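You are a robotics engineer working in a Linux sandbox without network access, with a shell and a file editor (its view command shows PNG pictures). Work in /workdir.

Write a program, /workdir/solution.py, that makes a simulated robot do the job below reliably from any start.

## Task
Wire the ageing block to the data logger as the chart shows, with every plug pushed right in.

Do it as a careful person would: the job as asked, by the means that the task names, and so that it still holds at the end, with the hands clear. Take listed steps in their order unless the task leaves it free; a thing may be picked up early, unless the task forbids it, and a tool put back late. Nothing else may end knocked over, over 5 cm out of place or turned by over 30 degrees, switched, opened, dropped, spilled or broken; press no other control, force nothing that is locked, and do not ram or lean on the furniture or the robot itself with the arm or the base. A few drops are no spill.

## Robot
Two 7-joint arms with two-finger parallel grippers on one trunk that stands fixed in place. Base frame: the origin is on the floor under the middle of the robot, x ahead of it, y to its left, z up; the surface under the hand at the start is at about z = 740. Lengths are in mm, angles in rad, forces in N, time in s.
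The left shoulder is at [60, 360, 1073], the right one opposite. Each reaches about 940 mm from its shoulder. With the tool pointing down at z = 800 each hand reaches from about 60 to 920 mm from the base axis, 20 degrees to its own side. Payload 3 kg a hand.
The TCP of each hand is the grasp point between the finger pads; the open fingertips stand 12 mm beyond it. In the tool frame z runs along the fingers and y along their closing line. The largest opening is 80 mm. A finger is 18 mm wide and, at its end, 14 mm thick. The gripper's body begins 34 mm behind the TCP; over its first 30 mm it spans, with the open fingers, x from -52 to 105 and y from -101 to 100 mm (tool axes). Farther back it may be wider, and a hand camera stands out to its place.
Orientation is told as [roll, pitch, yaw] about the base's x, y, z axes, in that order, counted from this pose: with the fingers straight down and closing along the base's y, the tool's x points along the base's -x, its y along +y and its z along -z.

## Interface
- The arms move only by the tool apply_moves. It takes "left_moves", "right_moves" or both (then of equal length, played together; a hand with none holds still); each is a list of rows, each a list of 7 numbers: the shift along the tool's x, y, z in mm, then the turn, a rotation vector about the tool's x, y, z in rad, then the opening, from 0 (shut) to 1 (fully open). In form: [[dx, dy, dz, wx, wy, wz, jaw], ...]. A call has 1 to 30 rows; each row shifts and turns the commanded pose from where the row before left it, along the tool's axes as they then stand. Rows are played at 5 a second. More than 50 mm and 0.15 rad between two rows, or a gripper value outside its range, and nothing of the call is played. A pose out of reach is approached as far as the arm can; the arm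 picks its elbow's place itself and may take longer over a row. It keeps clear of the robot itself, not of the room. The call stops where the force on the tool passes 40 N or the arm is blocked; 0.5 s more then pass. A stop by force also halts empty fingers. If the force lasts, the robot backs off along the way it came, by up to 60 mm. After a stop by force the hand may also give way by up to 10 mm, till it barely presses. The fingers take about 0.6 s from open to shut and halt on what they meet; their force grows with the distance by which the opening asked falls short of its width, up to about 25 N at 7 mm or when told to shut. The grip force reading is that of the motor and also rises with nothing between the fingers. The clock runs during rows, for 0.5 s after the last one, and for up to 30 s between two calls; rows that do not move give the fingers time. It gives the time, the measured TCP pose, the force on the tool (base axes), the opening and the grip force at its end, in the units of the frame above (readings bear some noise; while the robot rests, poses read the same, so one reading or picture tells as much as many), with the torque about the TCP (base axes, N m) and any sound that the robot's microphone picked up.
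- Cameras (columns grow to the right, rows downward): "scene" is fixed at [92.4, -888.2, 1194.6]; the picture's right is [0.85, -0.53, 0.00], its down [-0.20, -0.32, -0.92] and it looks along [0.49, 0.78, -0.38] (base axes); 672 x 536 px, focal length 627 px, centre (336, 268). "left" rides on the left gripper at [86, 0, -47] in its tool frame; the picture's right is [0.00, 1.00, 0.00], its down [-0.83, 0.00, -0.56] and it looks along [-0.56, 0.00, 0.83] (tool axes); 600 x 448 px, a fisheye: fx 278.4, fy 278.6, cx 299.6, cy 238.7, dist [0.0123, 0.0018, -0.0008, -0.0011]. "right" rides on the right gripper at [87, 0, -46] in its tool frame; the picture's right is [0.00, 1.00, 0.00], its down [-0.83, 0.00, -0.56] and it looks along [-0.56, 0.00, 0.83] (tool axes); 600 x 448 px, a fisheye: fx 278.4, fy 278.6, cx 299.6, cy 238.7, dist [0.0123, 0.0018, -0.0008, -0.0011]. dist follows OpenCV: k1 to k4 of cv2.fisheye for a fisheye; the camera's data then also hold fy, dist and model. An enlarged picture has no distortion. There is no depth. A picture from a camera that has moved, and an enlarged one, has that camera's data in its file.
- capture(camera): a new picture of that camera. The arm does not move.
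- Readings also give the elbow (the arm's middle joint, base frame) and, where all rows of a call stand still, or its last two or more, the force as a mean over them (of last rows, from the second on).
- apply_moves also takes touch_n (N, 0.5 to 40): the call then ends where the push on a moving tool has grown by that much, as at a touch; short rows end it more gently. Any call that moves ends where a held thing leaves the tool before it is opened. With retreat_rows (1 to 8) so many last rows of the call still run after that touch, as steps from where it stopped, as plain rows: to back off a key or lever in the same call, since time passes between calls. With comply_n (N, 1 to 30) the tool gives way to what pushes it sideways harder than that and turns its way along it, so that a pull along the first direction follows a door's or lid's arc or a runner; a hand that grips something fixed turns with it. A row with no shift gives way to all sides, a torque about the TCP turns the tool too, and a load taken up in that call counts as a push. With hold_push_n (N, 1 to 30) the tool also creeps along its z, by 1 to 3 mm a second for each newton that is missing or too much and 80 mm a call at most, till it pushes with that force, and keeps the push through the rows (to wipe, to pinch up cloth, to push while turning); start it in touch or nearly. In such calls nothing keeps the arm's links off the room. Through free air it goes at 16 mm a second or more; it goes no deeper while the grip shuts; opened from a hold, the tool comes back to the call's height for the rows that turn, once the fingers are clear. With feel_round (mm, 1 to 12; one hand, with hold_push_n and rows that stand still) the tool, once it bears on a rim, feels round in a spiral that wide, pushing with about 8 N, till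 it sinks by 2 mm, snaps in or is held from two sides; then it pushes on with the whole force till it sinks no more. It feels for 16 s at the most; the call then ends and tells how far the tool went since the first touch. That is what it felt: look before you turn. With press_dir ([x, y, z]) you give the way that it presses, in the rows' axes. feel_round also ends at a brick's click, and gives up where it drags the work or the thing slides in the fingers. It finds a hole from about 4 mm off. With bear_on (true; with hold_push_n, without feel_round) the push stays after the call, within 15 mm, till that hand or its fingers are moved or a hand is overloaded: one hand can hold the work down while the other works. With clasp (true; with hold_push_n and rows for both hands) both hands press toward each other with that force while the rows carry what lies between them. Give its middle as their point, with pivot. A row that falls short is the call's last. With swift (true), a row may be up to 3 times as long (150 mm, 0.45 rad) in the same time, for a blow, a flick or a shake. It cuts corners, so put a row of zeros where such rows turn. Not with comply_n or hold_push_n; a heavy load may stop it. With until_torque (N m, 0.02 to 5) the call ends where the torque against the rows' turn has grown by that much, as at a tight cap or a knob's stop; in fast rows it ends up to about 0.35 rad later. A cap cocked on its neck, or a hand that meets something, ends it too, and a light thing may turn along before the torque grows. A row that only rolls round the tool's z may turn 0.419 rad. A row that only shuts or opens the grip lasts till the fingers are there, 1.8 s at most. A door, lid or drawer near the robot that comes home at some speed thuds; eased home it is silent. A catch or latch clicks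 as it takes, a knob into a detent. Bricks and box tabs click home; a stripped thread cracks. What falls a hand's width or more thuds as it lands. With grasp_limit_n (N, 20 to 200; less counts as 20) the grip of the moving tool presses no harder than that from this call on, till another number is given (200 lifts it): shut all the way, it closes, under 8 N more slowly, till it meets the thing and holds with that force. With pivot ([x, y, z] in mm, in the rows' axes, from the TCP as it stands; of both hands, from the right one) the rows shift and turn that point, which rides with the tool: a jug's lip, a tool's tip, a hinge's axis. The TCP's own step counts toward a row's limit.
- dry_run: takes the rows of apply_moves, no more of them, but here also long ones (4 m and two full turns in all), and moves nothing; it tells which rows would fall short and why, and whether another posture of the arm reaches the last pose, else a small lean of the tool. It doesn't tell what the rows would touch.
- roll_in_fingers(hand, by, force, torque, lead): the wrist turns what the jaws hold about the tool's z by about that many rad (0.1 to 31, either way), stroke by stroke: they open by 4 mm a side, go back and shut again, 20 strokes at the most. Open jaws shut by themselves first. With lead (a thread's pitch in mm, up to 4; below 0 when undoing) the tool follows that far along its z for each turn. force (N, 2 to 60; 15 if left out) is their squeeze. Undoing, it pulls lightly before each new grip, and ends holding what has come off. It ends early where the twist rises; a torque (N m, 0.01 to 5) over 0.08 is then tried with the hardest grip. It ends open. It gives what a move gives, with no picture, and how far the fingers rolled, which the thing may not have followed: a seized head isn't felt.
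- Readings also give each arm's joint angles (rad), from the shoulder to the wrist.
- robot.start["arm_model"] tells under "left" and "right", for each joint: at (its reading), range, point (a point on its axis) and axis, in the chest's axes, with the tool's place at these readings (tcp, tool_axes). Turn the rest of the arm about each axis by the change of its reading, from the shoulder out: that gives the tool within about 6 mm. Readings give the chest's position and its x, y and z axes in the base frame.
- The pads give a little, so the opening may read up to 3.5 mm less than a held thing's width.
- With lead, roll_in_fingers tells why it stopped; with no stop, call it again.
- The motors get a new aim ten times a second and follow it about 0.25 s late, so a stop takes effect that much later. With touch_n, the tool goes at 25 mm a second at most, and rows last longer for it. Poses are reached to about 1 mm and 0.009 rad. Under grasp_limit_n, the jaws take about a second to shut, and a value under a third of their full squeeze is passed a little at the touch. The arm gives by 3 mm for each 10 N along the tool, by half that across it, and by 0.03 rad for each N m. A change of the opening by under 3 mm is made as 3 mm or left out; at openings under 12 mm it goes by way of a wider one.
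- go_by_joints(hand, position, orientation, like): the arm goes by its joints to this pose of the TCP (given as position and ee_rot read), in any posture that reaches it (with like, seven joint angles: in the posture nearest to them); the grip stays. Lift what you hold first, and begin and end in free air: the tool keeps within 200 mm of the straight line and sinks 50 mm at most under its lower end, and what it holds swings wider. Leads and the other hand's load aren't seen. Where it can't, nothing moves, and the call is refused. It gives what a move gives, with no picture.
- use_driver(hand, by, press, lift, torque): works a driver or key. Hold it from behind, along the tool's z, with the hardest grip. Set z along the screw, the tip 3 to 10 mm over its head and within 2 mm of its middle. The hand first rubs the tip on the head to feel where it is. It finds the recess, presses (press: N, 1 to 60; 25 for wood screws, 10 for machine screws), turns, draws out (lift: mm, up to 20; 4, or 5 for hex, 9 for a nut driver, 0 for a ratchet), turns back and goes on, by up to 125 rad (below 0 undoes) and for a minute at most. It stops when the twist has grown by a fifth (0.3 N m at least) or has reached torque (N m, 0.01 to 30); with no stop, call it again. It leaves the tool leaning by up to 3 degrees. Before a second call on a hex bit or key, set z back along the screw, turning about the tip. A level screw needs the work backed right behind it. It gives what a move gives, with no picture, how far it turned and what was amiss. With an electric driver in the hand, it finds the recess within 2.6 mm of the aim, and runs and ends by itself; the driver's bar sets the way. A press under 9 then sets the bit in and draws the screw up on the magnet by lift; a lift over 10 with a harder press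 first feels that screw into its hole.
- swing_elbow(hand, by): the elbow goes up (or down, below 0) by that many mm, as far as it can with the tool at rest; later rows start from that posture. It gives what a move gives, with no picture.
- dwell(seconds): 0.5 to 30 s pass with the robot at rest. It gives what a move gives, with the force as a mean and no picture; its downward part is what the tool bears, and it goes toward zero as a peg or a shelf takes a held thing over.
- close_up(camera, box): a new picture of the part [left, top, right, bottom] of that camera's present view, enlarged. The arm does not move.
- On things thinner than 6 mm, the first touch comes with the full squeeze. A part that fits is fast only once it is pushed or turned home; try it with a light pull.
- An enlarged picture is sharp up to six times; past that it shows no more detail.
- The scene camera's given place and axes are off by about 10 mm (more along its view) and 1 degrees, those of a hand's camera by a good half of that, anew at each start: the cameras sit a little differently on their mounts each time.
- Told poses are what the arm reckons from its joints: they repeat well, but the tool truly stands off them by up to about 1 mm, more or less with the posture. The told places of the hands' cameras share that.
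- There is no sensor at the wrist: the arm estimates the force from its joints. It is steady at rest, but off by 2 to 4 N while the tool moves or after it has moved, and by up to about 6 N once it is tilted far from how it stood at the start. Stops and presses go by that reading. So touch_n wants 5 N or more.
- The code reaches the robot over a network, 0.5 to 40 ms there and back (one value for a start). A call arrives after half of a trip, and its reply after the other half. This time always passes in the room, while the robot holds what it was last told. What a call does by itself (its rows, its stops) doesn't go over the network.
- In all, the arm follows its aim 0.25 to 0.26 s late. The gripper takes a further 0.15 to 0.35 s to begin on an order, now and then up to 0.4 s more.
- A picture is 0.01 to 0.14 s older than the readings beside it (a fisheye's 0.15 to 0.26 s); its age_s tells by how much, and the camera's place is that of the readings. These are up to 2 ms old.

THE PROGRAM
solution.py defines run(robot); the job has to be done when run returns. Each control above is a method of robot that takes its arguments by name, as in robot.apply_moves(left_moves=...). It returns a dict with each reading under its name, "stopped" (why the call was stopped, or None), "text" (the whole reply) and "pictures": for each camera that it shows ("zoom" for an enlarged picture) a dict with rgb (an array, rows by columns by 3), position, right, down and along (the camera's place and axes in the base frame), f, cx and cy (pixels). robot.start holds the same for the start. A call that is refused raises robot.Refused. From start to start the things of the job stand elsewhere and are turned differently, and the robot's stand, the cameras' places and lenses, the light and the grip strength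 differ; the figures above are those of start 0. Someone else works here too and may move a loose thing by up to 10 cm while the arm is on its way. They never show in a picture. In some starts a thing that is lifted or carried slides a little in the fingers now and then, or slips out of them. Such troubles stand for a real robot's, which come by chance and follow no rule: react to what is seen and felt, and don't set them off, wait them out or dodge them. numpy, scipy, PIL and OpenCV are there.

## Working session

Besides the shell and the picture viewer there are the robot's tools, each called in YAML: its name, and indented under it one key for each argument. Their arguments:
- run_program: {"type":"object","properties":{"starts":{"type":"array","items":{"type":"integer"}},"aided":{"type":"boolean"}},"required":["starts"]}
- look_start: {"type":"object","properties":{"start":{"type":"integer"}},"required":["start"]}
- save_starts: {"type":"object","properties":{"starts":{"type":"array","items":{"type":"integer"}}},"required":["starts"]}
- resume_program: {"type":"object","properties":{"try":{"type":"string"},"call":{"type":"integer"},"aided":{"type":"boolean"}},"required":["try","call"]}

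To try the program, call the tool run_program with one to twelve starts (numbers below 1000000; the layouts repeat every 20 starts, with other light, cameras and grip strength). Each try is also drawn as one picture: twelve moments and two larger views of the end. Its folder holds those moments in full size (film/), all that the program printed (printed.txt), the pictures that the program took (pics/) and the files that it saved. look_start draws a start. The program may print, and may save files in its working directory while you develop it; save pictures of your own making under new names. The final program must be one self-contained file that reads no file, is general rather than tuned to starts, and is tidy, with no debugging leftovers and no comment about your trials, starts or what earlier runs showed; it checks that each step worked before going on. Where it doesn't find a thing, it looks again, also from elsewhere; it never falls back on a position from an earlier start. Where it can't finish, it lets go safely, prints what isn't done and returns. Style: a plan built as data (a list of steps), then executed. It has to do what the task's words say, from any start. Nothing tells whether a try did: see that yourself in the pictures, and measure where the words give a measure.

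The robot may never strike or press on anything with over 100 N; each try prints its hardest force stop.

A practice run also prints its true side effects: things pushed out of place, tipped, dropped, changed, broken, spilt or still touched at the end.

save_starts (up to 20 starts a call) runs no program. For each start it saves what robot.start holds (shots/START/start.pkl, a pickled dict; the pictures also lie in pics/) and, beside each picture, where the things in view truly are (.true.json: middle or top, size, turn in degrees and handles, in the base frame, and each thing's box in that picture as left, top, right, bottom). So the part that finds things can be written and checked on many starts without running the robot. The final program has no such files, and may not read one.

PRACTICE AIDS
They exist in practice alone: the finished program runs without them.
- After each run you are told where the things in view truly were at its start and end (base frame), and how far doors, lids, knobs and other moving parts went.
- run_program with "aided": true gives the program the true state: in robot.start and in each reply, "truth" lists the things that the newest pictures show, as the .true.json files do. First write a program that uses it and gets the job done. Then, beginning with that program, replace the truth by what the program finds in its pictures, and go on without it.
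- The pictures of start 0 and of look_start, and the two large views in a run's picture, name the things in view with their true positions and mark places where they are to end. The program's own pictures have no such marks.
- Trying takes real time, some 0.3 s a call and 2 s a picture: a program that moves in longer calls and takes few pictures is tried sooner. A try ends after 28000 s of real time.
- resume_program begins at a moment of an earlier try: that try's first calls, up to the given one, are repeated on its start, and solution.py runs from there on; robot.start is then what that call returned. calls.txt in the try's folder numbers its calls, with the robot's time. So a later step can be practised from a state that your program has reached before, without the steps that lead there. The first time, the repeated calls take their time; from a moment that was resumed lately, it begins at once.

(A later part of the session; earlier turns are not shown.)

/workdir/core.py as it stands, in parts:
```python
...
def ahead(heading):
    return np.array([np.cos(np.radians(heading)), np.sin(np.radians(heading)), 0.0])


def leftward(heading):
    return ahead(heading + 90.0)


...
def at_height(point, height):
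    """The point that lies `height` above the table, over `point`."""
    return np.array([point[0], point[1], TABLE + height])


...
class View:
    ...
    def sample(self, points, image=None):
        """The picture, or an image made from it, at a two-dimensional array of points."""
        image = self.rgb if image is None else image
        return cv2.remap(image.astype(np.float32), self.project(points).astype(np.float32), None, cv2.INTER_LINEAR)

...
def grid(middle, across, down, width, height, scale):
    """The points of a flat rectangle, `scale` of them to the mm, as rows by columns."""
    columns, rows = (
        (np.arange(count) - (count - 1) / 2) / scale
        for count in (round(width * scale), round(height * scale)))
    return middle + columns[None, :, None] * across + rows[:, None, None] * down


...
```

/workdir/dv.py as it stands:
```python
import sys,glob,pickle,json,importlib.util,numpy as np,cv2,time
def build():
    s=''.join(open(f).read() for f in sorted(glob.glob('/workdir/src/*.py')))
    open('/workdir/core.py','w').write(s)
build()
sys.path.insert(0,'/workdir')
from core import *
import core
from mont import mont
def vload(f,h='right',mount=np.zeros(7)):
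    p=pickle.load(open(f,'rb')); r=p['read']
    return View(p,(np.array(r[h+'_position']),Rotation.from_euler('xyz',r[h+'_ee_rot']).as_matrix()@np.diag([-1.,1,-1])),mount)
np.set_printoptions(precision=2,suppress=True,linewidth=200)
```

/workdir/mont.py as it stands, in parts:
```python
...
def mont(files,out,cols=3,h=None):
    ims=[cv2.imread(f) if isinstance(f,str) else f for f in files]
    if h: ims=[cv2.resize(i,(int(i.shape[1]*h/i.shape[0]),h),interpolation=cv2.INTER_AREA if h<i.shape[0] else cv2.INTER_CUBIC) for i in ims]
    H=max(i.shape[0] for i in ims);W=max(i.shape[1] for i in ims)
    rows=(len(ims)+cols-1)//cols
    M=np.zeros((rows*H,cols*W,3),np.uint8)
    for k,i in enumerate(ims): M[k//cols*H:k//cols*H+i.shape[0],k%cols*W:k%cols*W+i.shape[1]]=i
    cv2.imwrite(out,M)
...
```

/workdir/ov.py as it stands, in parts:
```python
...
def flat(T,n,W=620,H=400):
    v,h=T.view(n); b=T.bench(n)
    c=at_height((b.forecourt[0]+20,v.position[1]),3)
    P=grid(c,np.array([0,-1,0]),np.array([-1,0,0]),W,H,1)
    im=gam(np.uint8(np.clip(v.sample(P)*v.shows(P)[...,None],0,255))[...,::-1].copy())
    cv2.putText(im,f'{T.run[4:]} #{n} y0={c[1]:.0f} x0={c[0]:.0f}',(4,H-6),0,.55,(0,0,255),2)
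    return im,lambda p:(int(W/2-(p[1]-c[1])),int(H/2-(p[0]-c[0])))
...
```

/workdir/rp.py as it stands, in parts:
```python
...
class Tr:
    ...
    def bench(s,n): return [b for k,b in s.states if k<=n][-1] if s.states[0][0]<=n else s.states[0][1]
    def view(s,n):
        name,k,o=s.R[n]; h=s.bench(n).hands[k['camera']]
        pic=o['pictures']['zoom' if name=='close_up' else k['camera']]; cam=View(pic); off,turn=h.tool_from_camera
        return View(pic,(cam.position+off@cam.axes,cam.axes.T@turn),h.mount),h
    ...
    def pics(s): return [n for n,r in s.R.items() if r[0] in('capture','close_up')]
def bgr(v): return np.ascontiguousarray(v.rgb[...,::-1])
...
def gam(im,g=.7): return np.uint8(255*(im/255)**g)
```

View /workdir/v/m.png

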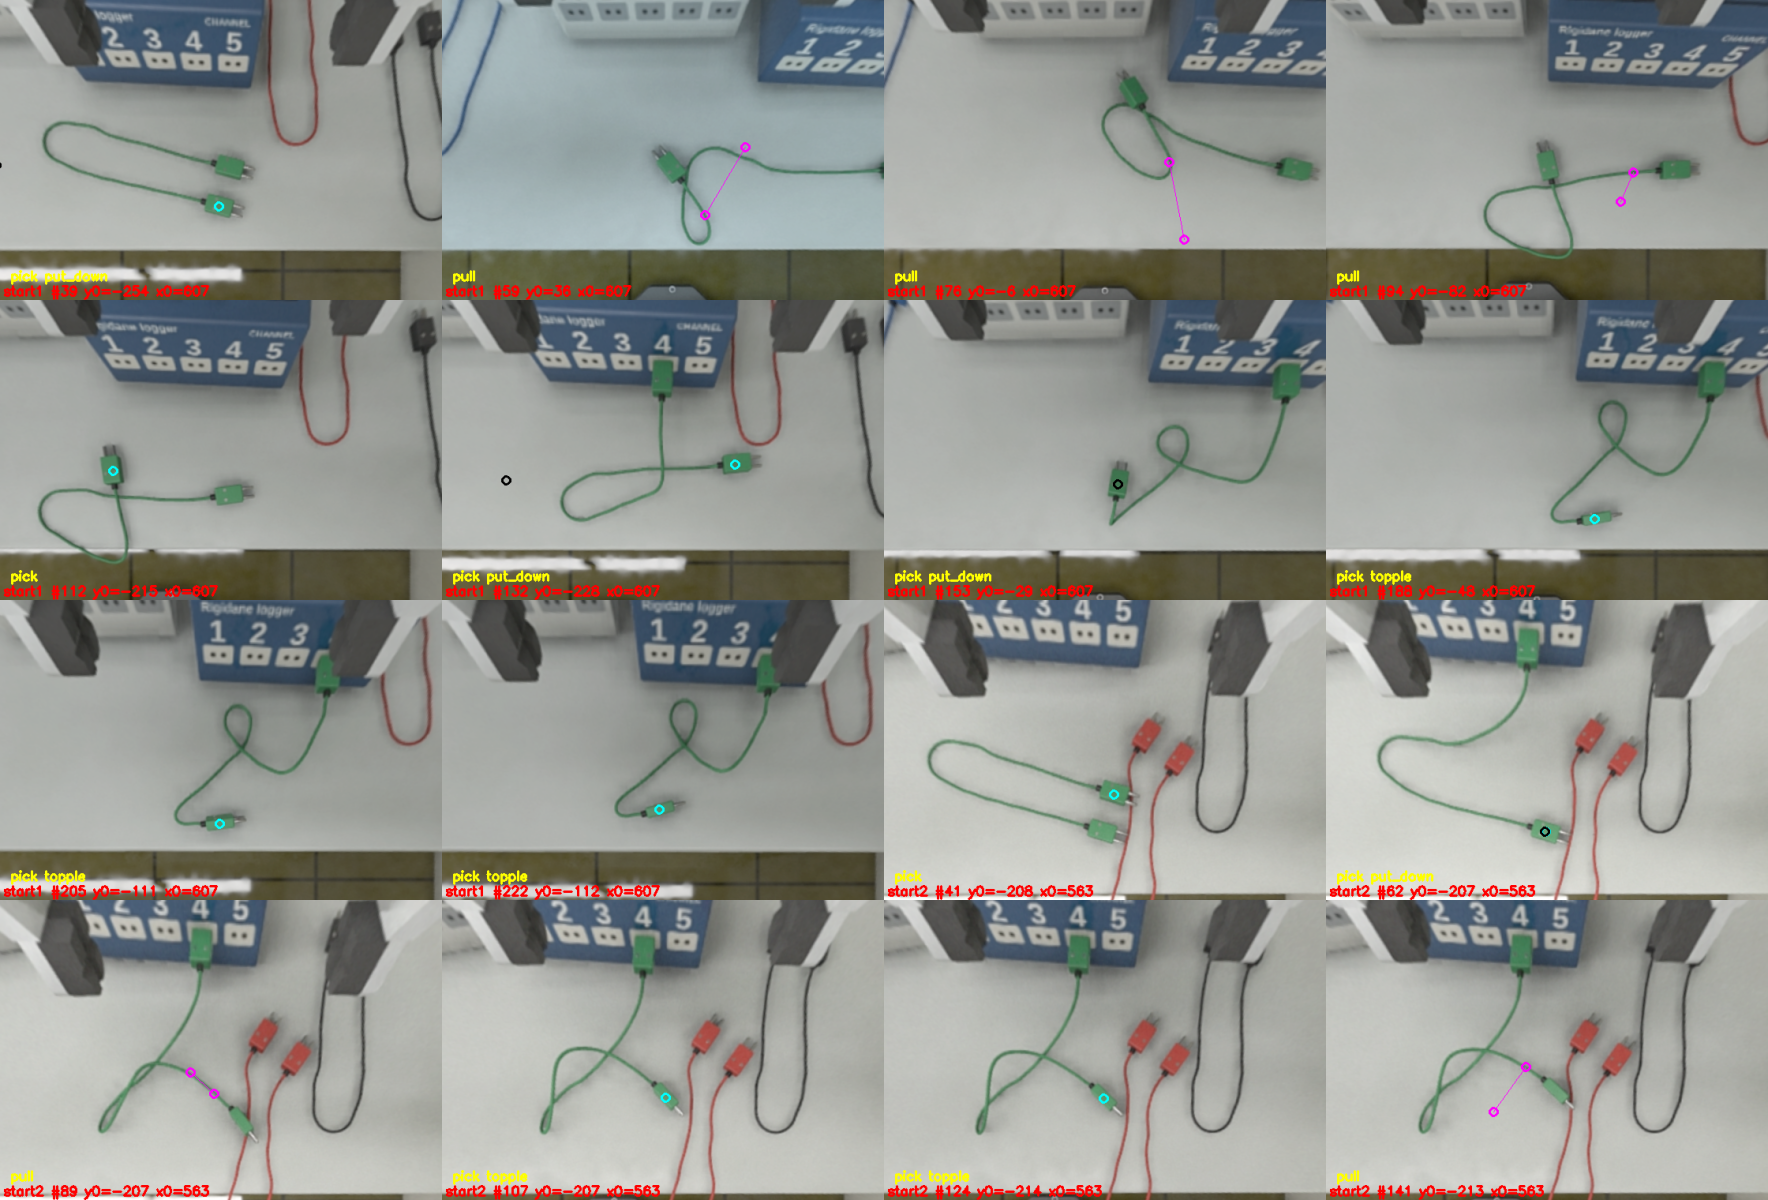

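```bash
cd /workdir; python - <<'E'
from rp import *
from ov import flat
T=Tr('031_start7'); P=T.pics(); print(P[:40])
ims=[flat(T,44,560,380)[0],flat(T,[n for n in P if n>62][0],560,380)[0],gam(bgr(T.view([n for n in P if n>62][0])[0]))]
T=Tr('031_start0'); P=T.pics()
v,h=T.view(P[-1]); ims.append(gam(bgr(v)))
v,h=T.view(P[-2]); ims.append(gam(bgr(v)))
T=Tr('031_start5');v,h=T.view(T.pics()[3]); b=T.bench(60)
G=grid(at_height(b.logger.centre,100),-leftward(b.logger.heading),-ahead(b.logger.heading),280,190,2); ims.append(gam(np.uint8(v.sample(G))[...,::-1].copy()))
mont(ims,'v/m.png',3,400)
E
```

```text
[4, 6, 8, 10, 12, 15, 17, 19, 21, 23, 25, 27, 32, 36, 40, 44, 48, 52, 54, 66, 70, 74, 78, 81, 85, 89, 93, 97, 101, 106, 109, 113, 117, 121, 124, 128, 132, 136, 140, 144]
```

View /workdir/v/m.png

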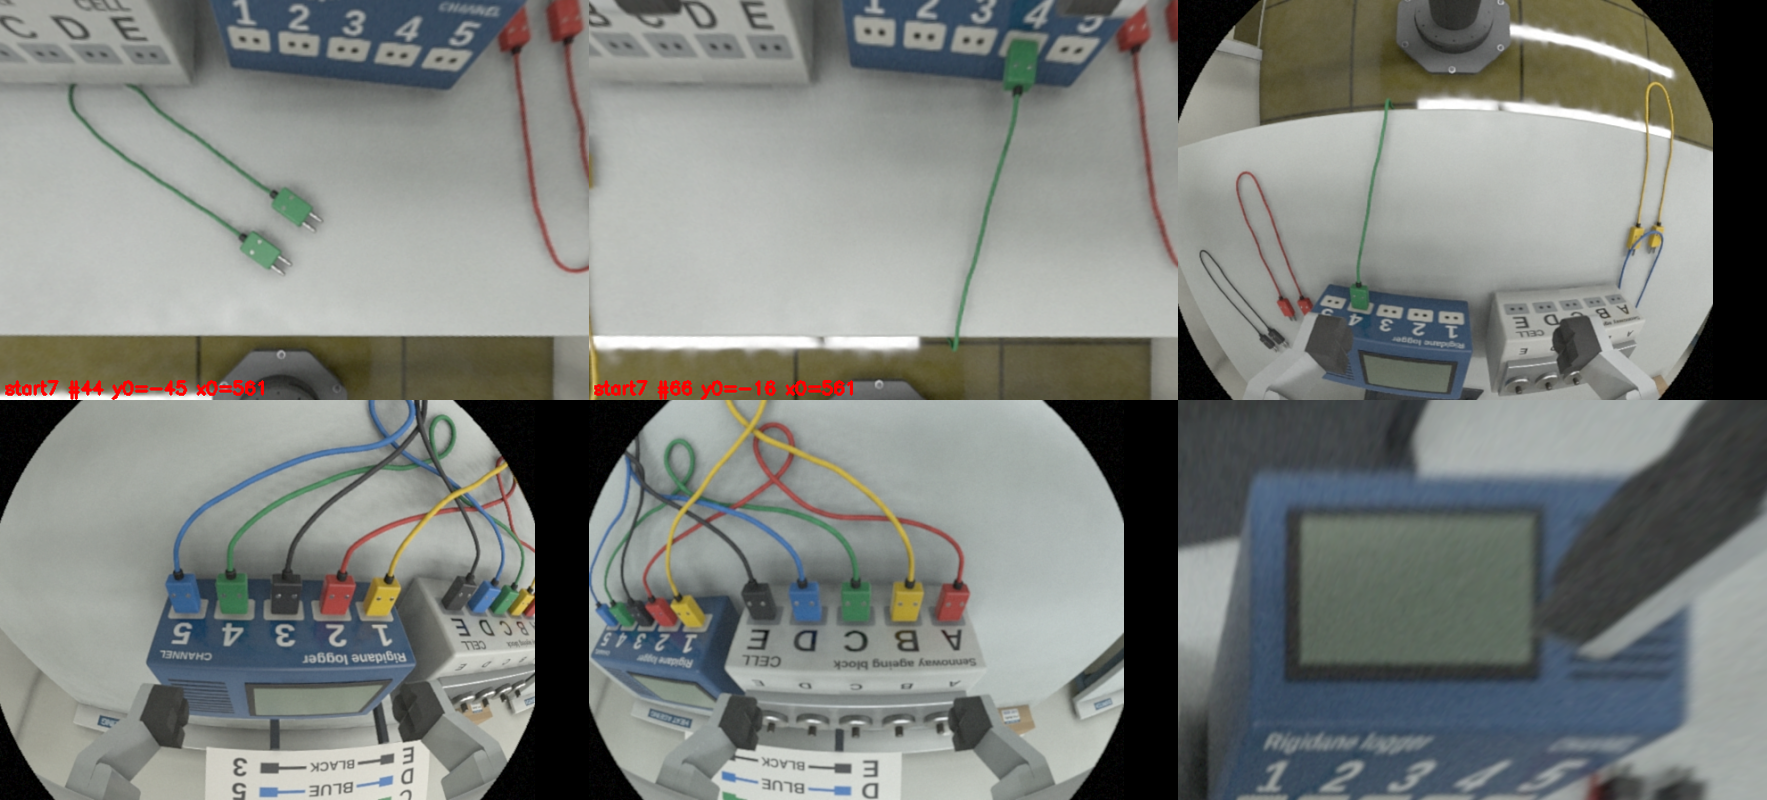

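```bash
cd /workdir; wc -l src/*.py
```

```text
  218 src/a_base.py
  172 src/b_boxes.py
   83 src/c_chart.py
  186 src/d_leads.py
  164 src/e_hand.py
  208 src/f_bench.py
  415 src/g_wiring.py
 1446 total
```

```bash
cd /workdir; cat src/a_base.py src/b_boxes.py
```

```text
"""Wire the ageing block to the data logger as the wiring chart shows.

Lengths are in mm and angles in degrees unless a name says otherwise.  A heading
is a direction on the table: 0 is straight ahead of the robot, 90 to its left.
"""
from dataclasses import dataclass, replace
from itertools import islice, product

import cv2
import numpy as np
from scipy.optimize import least_squares
from scipy.spatial.transform import Rotation

TABLE = 740.0
UP = np.array([0.0, 0.0, 1.0])

# Each lead's colour as a share of the table top's red, green and blue.
COLOURS = {"red": (0.98, 0.31, 0.28), "yellow": (1.52, 1.18, 0.32), "green": (0.29, 0.68, 0.41),
           "blue": (0.34, 0.64, 1.13), "black": (0.26, 0.25, 0.26)}

BOX_WIDTH, BOX_DEPTH, BOX_HEIGHT = 210.0, 120.0, 100.0
SOCKET_HEIGHT, SOCKET_PITCH = 45.0, 40.0

PLUG_LENGTH, PLUG_WIDTH, PLUG_HEIGHT = 34.0, 22.0, 13.0
PIN_LENGTH, RELIEF_LENGTH = 15.0, 7.0

PAD_THICKNESS = 8.45
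PAD_TIP_EDGE = np.array([8.5, 0.0, 11.5])  # the pads' edge that the camera sees, tool frame


class Trouble(Exception):
    """A step did not work; the message says what was seen or felt."""


# ---------------------------------------------------------------- geometry

def ahead(heading):
    return np.array([np.cos(np.radians(heading)), np.sin(np.radians(heading)), 0.0])


def leftward(heading):
    return ahead(heading + 90.0)


def bearing(vector):
    return float(np.degrees(np.arctan2(vector[1], vector[0])))


def wrap(angle):
    return (angle + 180.0) % 360.0 - 180.0


def at_height(point, height):
    """The point that lies `height` above the table, over `point`."""
    return np.array([point[0], point[1], TABLE + height])


def body_axes(heading, pitch=0.0):
    """Columns: forward, left and up of a thing whose nose is raised by `pitch`."""
    angles = np.stack(np.broadcast_arrays(heading, -np.asarray(pitch)), axis=-1)
    return Rotation.from_euler("ZY", angles, degrees=True).as_matrix()


def tool_axes(yaw, lean):
    """Fingers down, tipped toward `yaw` by `lean`; the camera trails behind them."""
    return body_axes(yaw, lean) @ np.diag([-1.0, 1.0, -1.0])


def yaw_of(axes):
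    return wrap(bearing(axes[:, 1]) - 90.0)


def lean_of(axes):
    return float(np.degrees(np.arctan2(axes[:, 2] @ ahead(yaw_of(axes)), -axes[2, 2])))


@dataclass
class Solid:
    """A cuboid: its centre, its axes as columns and its half sizes along them."""
    centre: np.ndarray
    axes: np.ndarray
    half: np.ndarray

    @classmethod
    def spanning(cls, origin, axes, low, high):
        low, high = np.array(low, float), np.array(high, float)
        return cls(origin + axes @ (low + high) / 2, axes, (high - low) / 2)

    def corners(self, margin=0.0):
        return self.centre + np.array(list(product((-1, 1), repeat=3))) * (self.half + margin) @ self.axes.T


def least_gap(ours, theirs):
    """The smallest gap between two sets of cuboids; negative where they overlap."""
    (centre_a, axes_a, half_a), (centre_b, axes_b, half_b) = (
        [np.array([getattr(solid, part) for solid in solids]) for part in ("centre", "axes", "half")]
        for solids in zip(*product(ours, theirs)))
    rows_a, rows_b = axes_a.transpose(0, 2, 1), axes_b.transpose(0, 2, 1)
    crossed = np.cross(rows_a[:, :, None], rows_b[:, None]).reshape(-1, 9, 3)
    lines = np.concatenate([rows_a, rows_b, crossed], axis=1)
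    apart = (np.abs(lines @ (centre_a - centre_b)[..., None]) - np.abs(lines @ axes_a) @ half_a[..., None]
             - np.abs(lines @ axes_b) @ half_b[..., None])[..., 0]
    length = np.linalg.norm(lines, axis=-1)
    return float(np.where(length > 1e-3, apart / np.maximum(length, 1e-3), -np.inf).max(axis=1).min())


# ---------------------------------------------------------------- pictures

class View:
    """A picture with its camera.

    `tool` is the hand's position and axes at the time.  `mount` tells how the camera differs
    from its told data: a shift, a turn and a change of focal length.
    """

    def __init__(self, picture, tool=None, mount=np.zeros(7)):
        self.picture, self.tool = picture, tool
        self.rgb = picture["rgb"]
        told = np.array([picture[name] for name in ("right", "down", "along")], float)
        self.position = np.array(picture["position"], float) + mount[:3] @ told
        self.axes = Rotation.from_rotvec(mount[3:6]).as_matrix() @ told
        self.axes[:2] *= 1.0 + mount[6]
        self.focal = np.array([picture["f"], picture.get("fy", picture["f"])])
        self.centre = np.array([picture["cx"], picture["cy"]]) - 0.5
        self.bend = [*picture["dist"][::-1], 1.0] if picture.get("model") == "fisheye" else None

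    def remounted(self, mount):
        return View(self.picture, self.tool, mount)

    def project(self, points):
        local = (np.asarray(points, float) - self.position) @ self.axes.T
        if self.bend is None:
            gain = 1.0 / np.maximum(local[..., 2], 1e-3)
        else:
            radius = np.hypot(local[..., 0], local[..., 1]) + 1e-9
            angle = np.arctan2(radius, local[..., 2])
            gain = angle * np.polyval(self.bend, angle ** 2) / radius
        return self.centre + self.focal * local[..., :2] * gain[..., None]

    def shows(self, points):
        """Which points fall inside the picture."""
        pixels = self.project(points)
        inside = ((pixels > 1) & (pixels < np.array(self.rgb.shape[1::-1]) - 2)).all(-1)
        return inside & (np.linalg.norm((pixels - self.centre) / self.focal, axis=-1) < 1.03
                         if self.bend else True)

    def sample(self, points, image=None):
        """The picture, or an image made from it, at a two-dimensional array of points."""
        image = self.rgb if image is None else image
        return cv2.remap(image.astype(np.float32), self.project(points).astype(np.float32), None, cv2.INTER_LINEAR)

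    def covered(self, solids):
        """An image that is 1 where the cuboids stand."""
        image, shares = np.zeros(self.rgb.shape[:2], np.uint8), np.linspace(0, 1, 7)[:, None, None, None]
        for solid in solids:
            corners = solid.corners(2.0)
            points = shares * corners[:, None] + (1 - shares) * corners
            if ((points - self.position) @ self.axes[2]).min() > 0:
                cv2.fillConvexPoly(image, cv2.convexHull(np.int32(self.project(points).reshape(-1, 2))), 1)
        return image

    def miss(self, point, pixel):
        """How far, in mm across the line of sight, `point` is from where it was seen."""
        distance = np.linalg.norm(np.asarray(point) - self.position, axis=-1)
        return (self.project(point) - pixel) / self.focal * distance[..., None]


def grid(middle, across, down, width, height, scale):
    """The points of a flat rectangle, `scale` of them to the mm, as rows by columns."""
    columns, rows = (
        (np.arange(count) - (count - 1) / 2) / scale
        for count in (round(width * scale), round(height * scale)))
    return middle + columns[None, :, None] * across + rows[:, None, None] * down


def grey(image):
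    return image.mean(axis=-1, dtype=np.float32)


def best_match(image, template):
    """(score, offset): where `template` fits best, in pixels from the image's middle."""
    checks = np.indices(image.shape).sum(axis=0) % 2  # keeps blank areas from scoring by chance
    scores = cv2.matchTemplate(image + checks.astype(np.float32), template, cv2.TM_CCOEFF_NORMED)
    _, score, _, (column, row) = cv2.minMaxLoc(scores)
    if not (0 < row < scores.shape[0] - 1 and 0 < column < scores.shape[1] - 1):
        return 0.0, np.zeros(2)
    peak = [index + vertex(*line) for index, line in (
        (column, scores[row, column - 1:column + 2]), (row, scores[row - 1:row + 2, column]))]
    return score, peak - (np.array(scores.shape[::-1]) - 1) / 2


def vertex(before, peak, after):
    """Where a parabola through three samples peaks, counted from the middle one."""
    return 0.5 * (before - after) / np.minimum(before - 2 * peak + after, -1e-9)


def spot(view, point, across, down, template, scale, reach):
    """(score, point): where a flat pattern is, on its plane and within `reach` of `point`."""
    width, height = np.array(template.shape[::-1]) / scale + 2 * reach
    image = grey(view.sample(grid(point, across, down, width, height, scale)))
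    score, (right, below) = best_match(image, template)
    return score, point + (right * across + below * down) / scale


def sweep(view, pattern, scale, planes, margins):
    """(score, point, heading): the plane, of (point, heading, down) ones, that shows `pattern` best."""
    best = (0.0, None, 0.0)
    for point, heading, down in planes:
        score, seen = spot(view, point, -leftward(heading), down, pattern, scale, np.array(margins))
        if score > best[0]:
            best = (score, seen, heading)
    return best


def shrunk(image, factor):
    return cv2.resize(image.astype(np.float32), None, fx=factor, fy=factor, interpolation=cv2.INTER_AREA)


# ---------------------------------------------------------------- the two boxes

FACE_SCALE = 3.0    # pixels to the mm in patterns of a box's face
SWEEP_SCALE = 0.7   # the same while searching for a box
LABEL_RISE = 25.0   # from a socket up to the middle of its label
FACE_RISE = 12.0    # and to the middle of the strip that holds both


def socket_pattern(shades):
    """One pitch of a socket row; `shades` are the greys of face, plate and holes."""
    points = grid(np.zeros(2), np.array([1, 0]), np.array([0, 1]), SOCKET_PITCH, 28, 4 * FACE_SCALE)
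    side, rise = np.abs(points[..., 0]), np.abs(points[..., 1])
    face, plate, hole = shades
    image = np.select([np.hypot(side - 5.5, rise) < 2.8, (side < 16) & (rise < 11)], [hole, plate], face)
    return cv2.GaussianBlur(shrunk(image, 0.25), (0, 0), 0.4 * FACE_SCALE)


@dataclass
class Box:
    """The ageing block or the logger; `middle` is its third socket, `heading` points into it."""
    name: str
    sockets: str
    shades: tuple
    firmness: float                 # N of pushing, beyond what a plug needs, that it takes without sliding
    clutter: float = 0.0            # height of the things on its lid
    middle: np.ndarray = None
    heading: float = 0.0
    face: np.ndarray = None         # how its sockets and labels look

    def socket(self, label):
        return self.middle + (2 - self.sockets.index(label)) * SOCKET_PITCH * leftward(self.heading)

    def seat(self, label, colour=None, gap=0.0):
        """A plug on a socket's axis, its body `gap` from the face."""
        return Plug(colour, self.socket(label) - (PLUG_LENGTH / 2 + gap) * ahead(self.heading), self.heading)

    @property
    def centre(self):
        return self.middle + BOX_DEPTH / 2 * ahead(self.heading)

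    def placed(self, x, y, heading, height=TABLE + SOCKET_HEIGHT):
        return replace(self, middle=np.array([x, y, height]), heading=heading)

    def stroke(self, way, left, length):
        """(start, end) of the fingers' stroke on the top edge: from the front if `way` is 1, from behind if -1."""
        along = way * ahead(self.heading)
        start = Pose(at_height(self.centre + left * leftward(self.heading) - (BOX_DEPTH / 2 + 20) * along, 86),
                     self.heading, -12.0 * way)
        return start, start.shifted((length + 12) * along + 0.25 * length * max(way, 0) * UP)

    def pushed(self, way, left, length):
        """Where a short stroke leaves it."""
        turn = -way * length * left / (left ** 2 + 90.0 ** 2)
        centre = self.centre + (way * length + turn * left) * ahead(self.heading) - 25 * way * turn * leftward(self.heading)
        heading = self.heading + np.degrees(turn)
        return self.placed(*(centre - BOX_DEPTH / 2 * ahead(heading))[:2], heading)

    def solids(self):
        """The casing, and the things on its lid, which stand back from its face."""
        foot, axes, side = at_height(self.middle, 0), body_axes(self.heading), BOX_WIDTH / 2
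        return [Solid.spanning(foot, axes, (0, -side, 0), (BOX_DEPTH, side, BOX_HEIGHT)),
                Solid.spanning(foot, axes, (30, -side, 0), (BOX_DEPTH, side, BOX_HEIGHT + self.clutter))]

    def learn_face(self, view):
        self.face = grey(view.sample(grid(self.middle + FACE_RISE * UP, -leftward(self.heading), -UP,
                                          5 * SOCKET_PITCH, 52, FACE_SCALE)))

    def label_pattern(self, label):
        cell = np.hsplit(self.face, 5)[self.sockets.index(label)]
        margin = round(5 * FACE_SCALE)
        return cell[:round(26 * FACE_SCALE), margin:-margin]

    def marks(self):
        """(socket, rise, pattern) for everything on the face that can be spotted."""
        plate = socket_pattern(self.shades)
        for label in self.sockets:
            yield label, 0.0, plate
            if self.face is not None:
                yield label, LABEL_RISE, self.label_pattern(label)


def sightings(box, view, reach):
    """(socket, rise, pixel) for each plate and label that the picture shows clearly."""
    found = []
    for label, rise, pattern in box.marks():
        point = box.socket(label) + rise * UP
        if view.shows(point):
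            score, seen = spot(view, point, -leftward(box.heading), -UP, pattern, FACE_SCALE, reach)
            if score > 0.8:
                found.append((label, rise, view.project(seen)))
    return found


def mark_misses(box, view, seen):
    points = np.array([box.socket(label) + rise * UP for label, rise, _ in seen])
    return view.miss(points, np.array([pixel for *_, pixel in seen]))


def refine_box(box, view, reaches=(9.0, 4.0), least=4):
    """The box as this picture shows it, near where it is thought to be; None if it isn't there."""
    for reach in reaches:
        seen = sightings(box, view, reach)
        if len(seen) < least:
            return None
        guess = np.array([*box.middle[:2], box.heading, TABLE + SOCKET_HEIGHT])

        def misses(values):
            return np.r_[mark_misses(box.placed(*values), view, seen).ravel(),
                         (values - guess) * [0.02, 0.02, 0.05, 0.1]]

        box = box.placed(*least_squares(misses, guess, loss="soft_l1", f_scale=0.3).x)
    agree = np.linalg.norm(mark_misses(box, view, seen), axis=1) < 0.8
    return box if agree.sum() >= max(least, 0.7 * len(seen)) else None


def search_box(box, view):
    """The box, wherever on the bench this picture shows it; None if it doesn't."""
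    pattern, rise = (np.tile(socket_pattern(box.shades), 5), 0.0) if box.face is None else (box.face, FACE_RISE)
    pattern = shrunk(pattern, SWEEP_SCALE / FACE_SCALE)
    point, heading = at_height((660, 0), SOCKET_HEIGHT + rise), 0.0
    for depths, turns, breadth in ((range(-240, 241, 12), range(-36, 37, 6), 350),
                                   (range(-16, 17, 4), range(-6, 7, 2), 15)):
        planes = [(point + [depth, 0, 0], heading + turn, -UP) for depth, turn in product(depths, turns)]
        _, point, heading = sweep(view, pattern, SWEEP_SCALE, planes, (breadth, 12))
        if point is None:
            return None
    return refine_box(box.placed(*point[:2], heading, point[2] - rise), view, least=5)


# ---------------------------------------------------------------- the hand cameras

def pad_corners(view, opening):
    """(point, pixel) for the outer tip corner of each finger pad; None if they don't stand out."""
    position, axes = view.tool
    scale, found = 4.0, []
    for side in (-1, 1):
        pattern = np.ones((16 * 4, 9 * 4), np.float32)
        pattern[4 * 4:, :5 * 4] = 0
        corner = position + axes @ (PAD_TIP_EDGE + [0, side * (opening / 2 + PAD_THICKNESS), 0])
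        outward, down = side * axes[:, 1], -axes[:, 2]
        to_middle = 4 * down - 0.5 * outward
        score, seen = spot(view, corner + to_middle, outward, down,
                           cv2.GaussianBlur(pattern, (0, 0), 1.5), scale, 32)
        if score < 0.8:
            return None
        found.append((corner, view.project(seen - to_middle)))
    return found


def fit_mount(pad_view, pads, face_views, boxes):
    """(mount, boxes, error): the camera's seat that explains both the pads and the socket rows.

    `face_views` holds (view, sightings of each box).
    """
    def unpack(values):
        places = values[7:].reshape(-1, 3)
        return values[:7], [box.placed(*place) for box, place in zip(boxes, places)]

    def misses(values):
        mount, placed = unpack(values)
        parts = [3.0 * pad_view.remounted(mount).miss(*map(np.array, zip(*pads))).ravel(),
                 mount * np.repeat([0.01, 10.0, 5.0], [3, 3, 1])]
        for view, seen in face_views:
            parts += [mark_misses(box, view.remounted(mount), marks).ravel()
                      for box, marks in zip(placed, seen) if marks]
        return np.concatenate(parts)

    guess = np.concatenate([np.zeros(7), *[[*box.middle[:2], box.heading] for box in boxes]])
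    result = least_squares(misses, guess, x_scale="jac")
    return *unpack(result.x), float(np.sqrt(np.mean(result.fun ** 2)))
```

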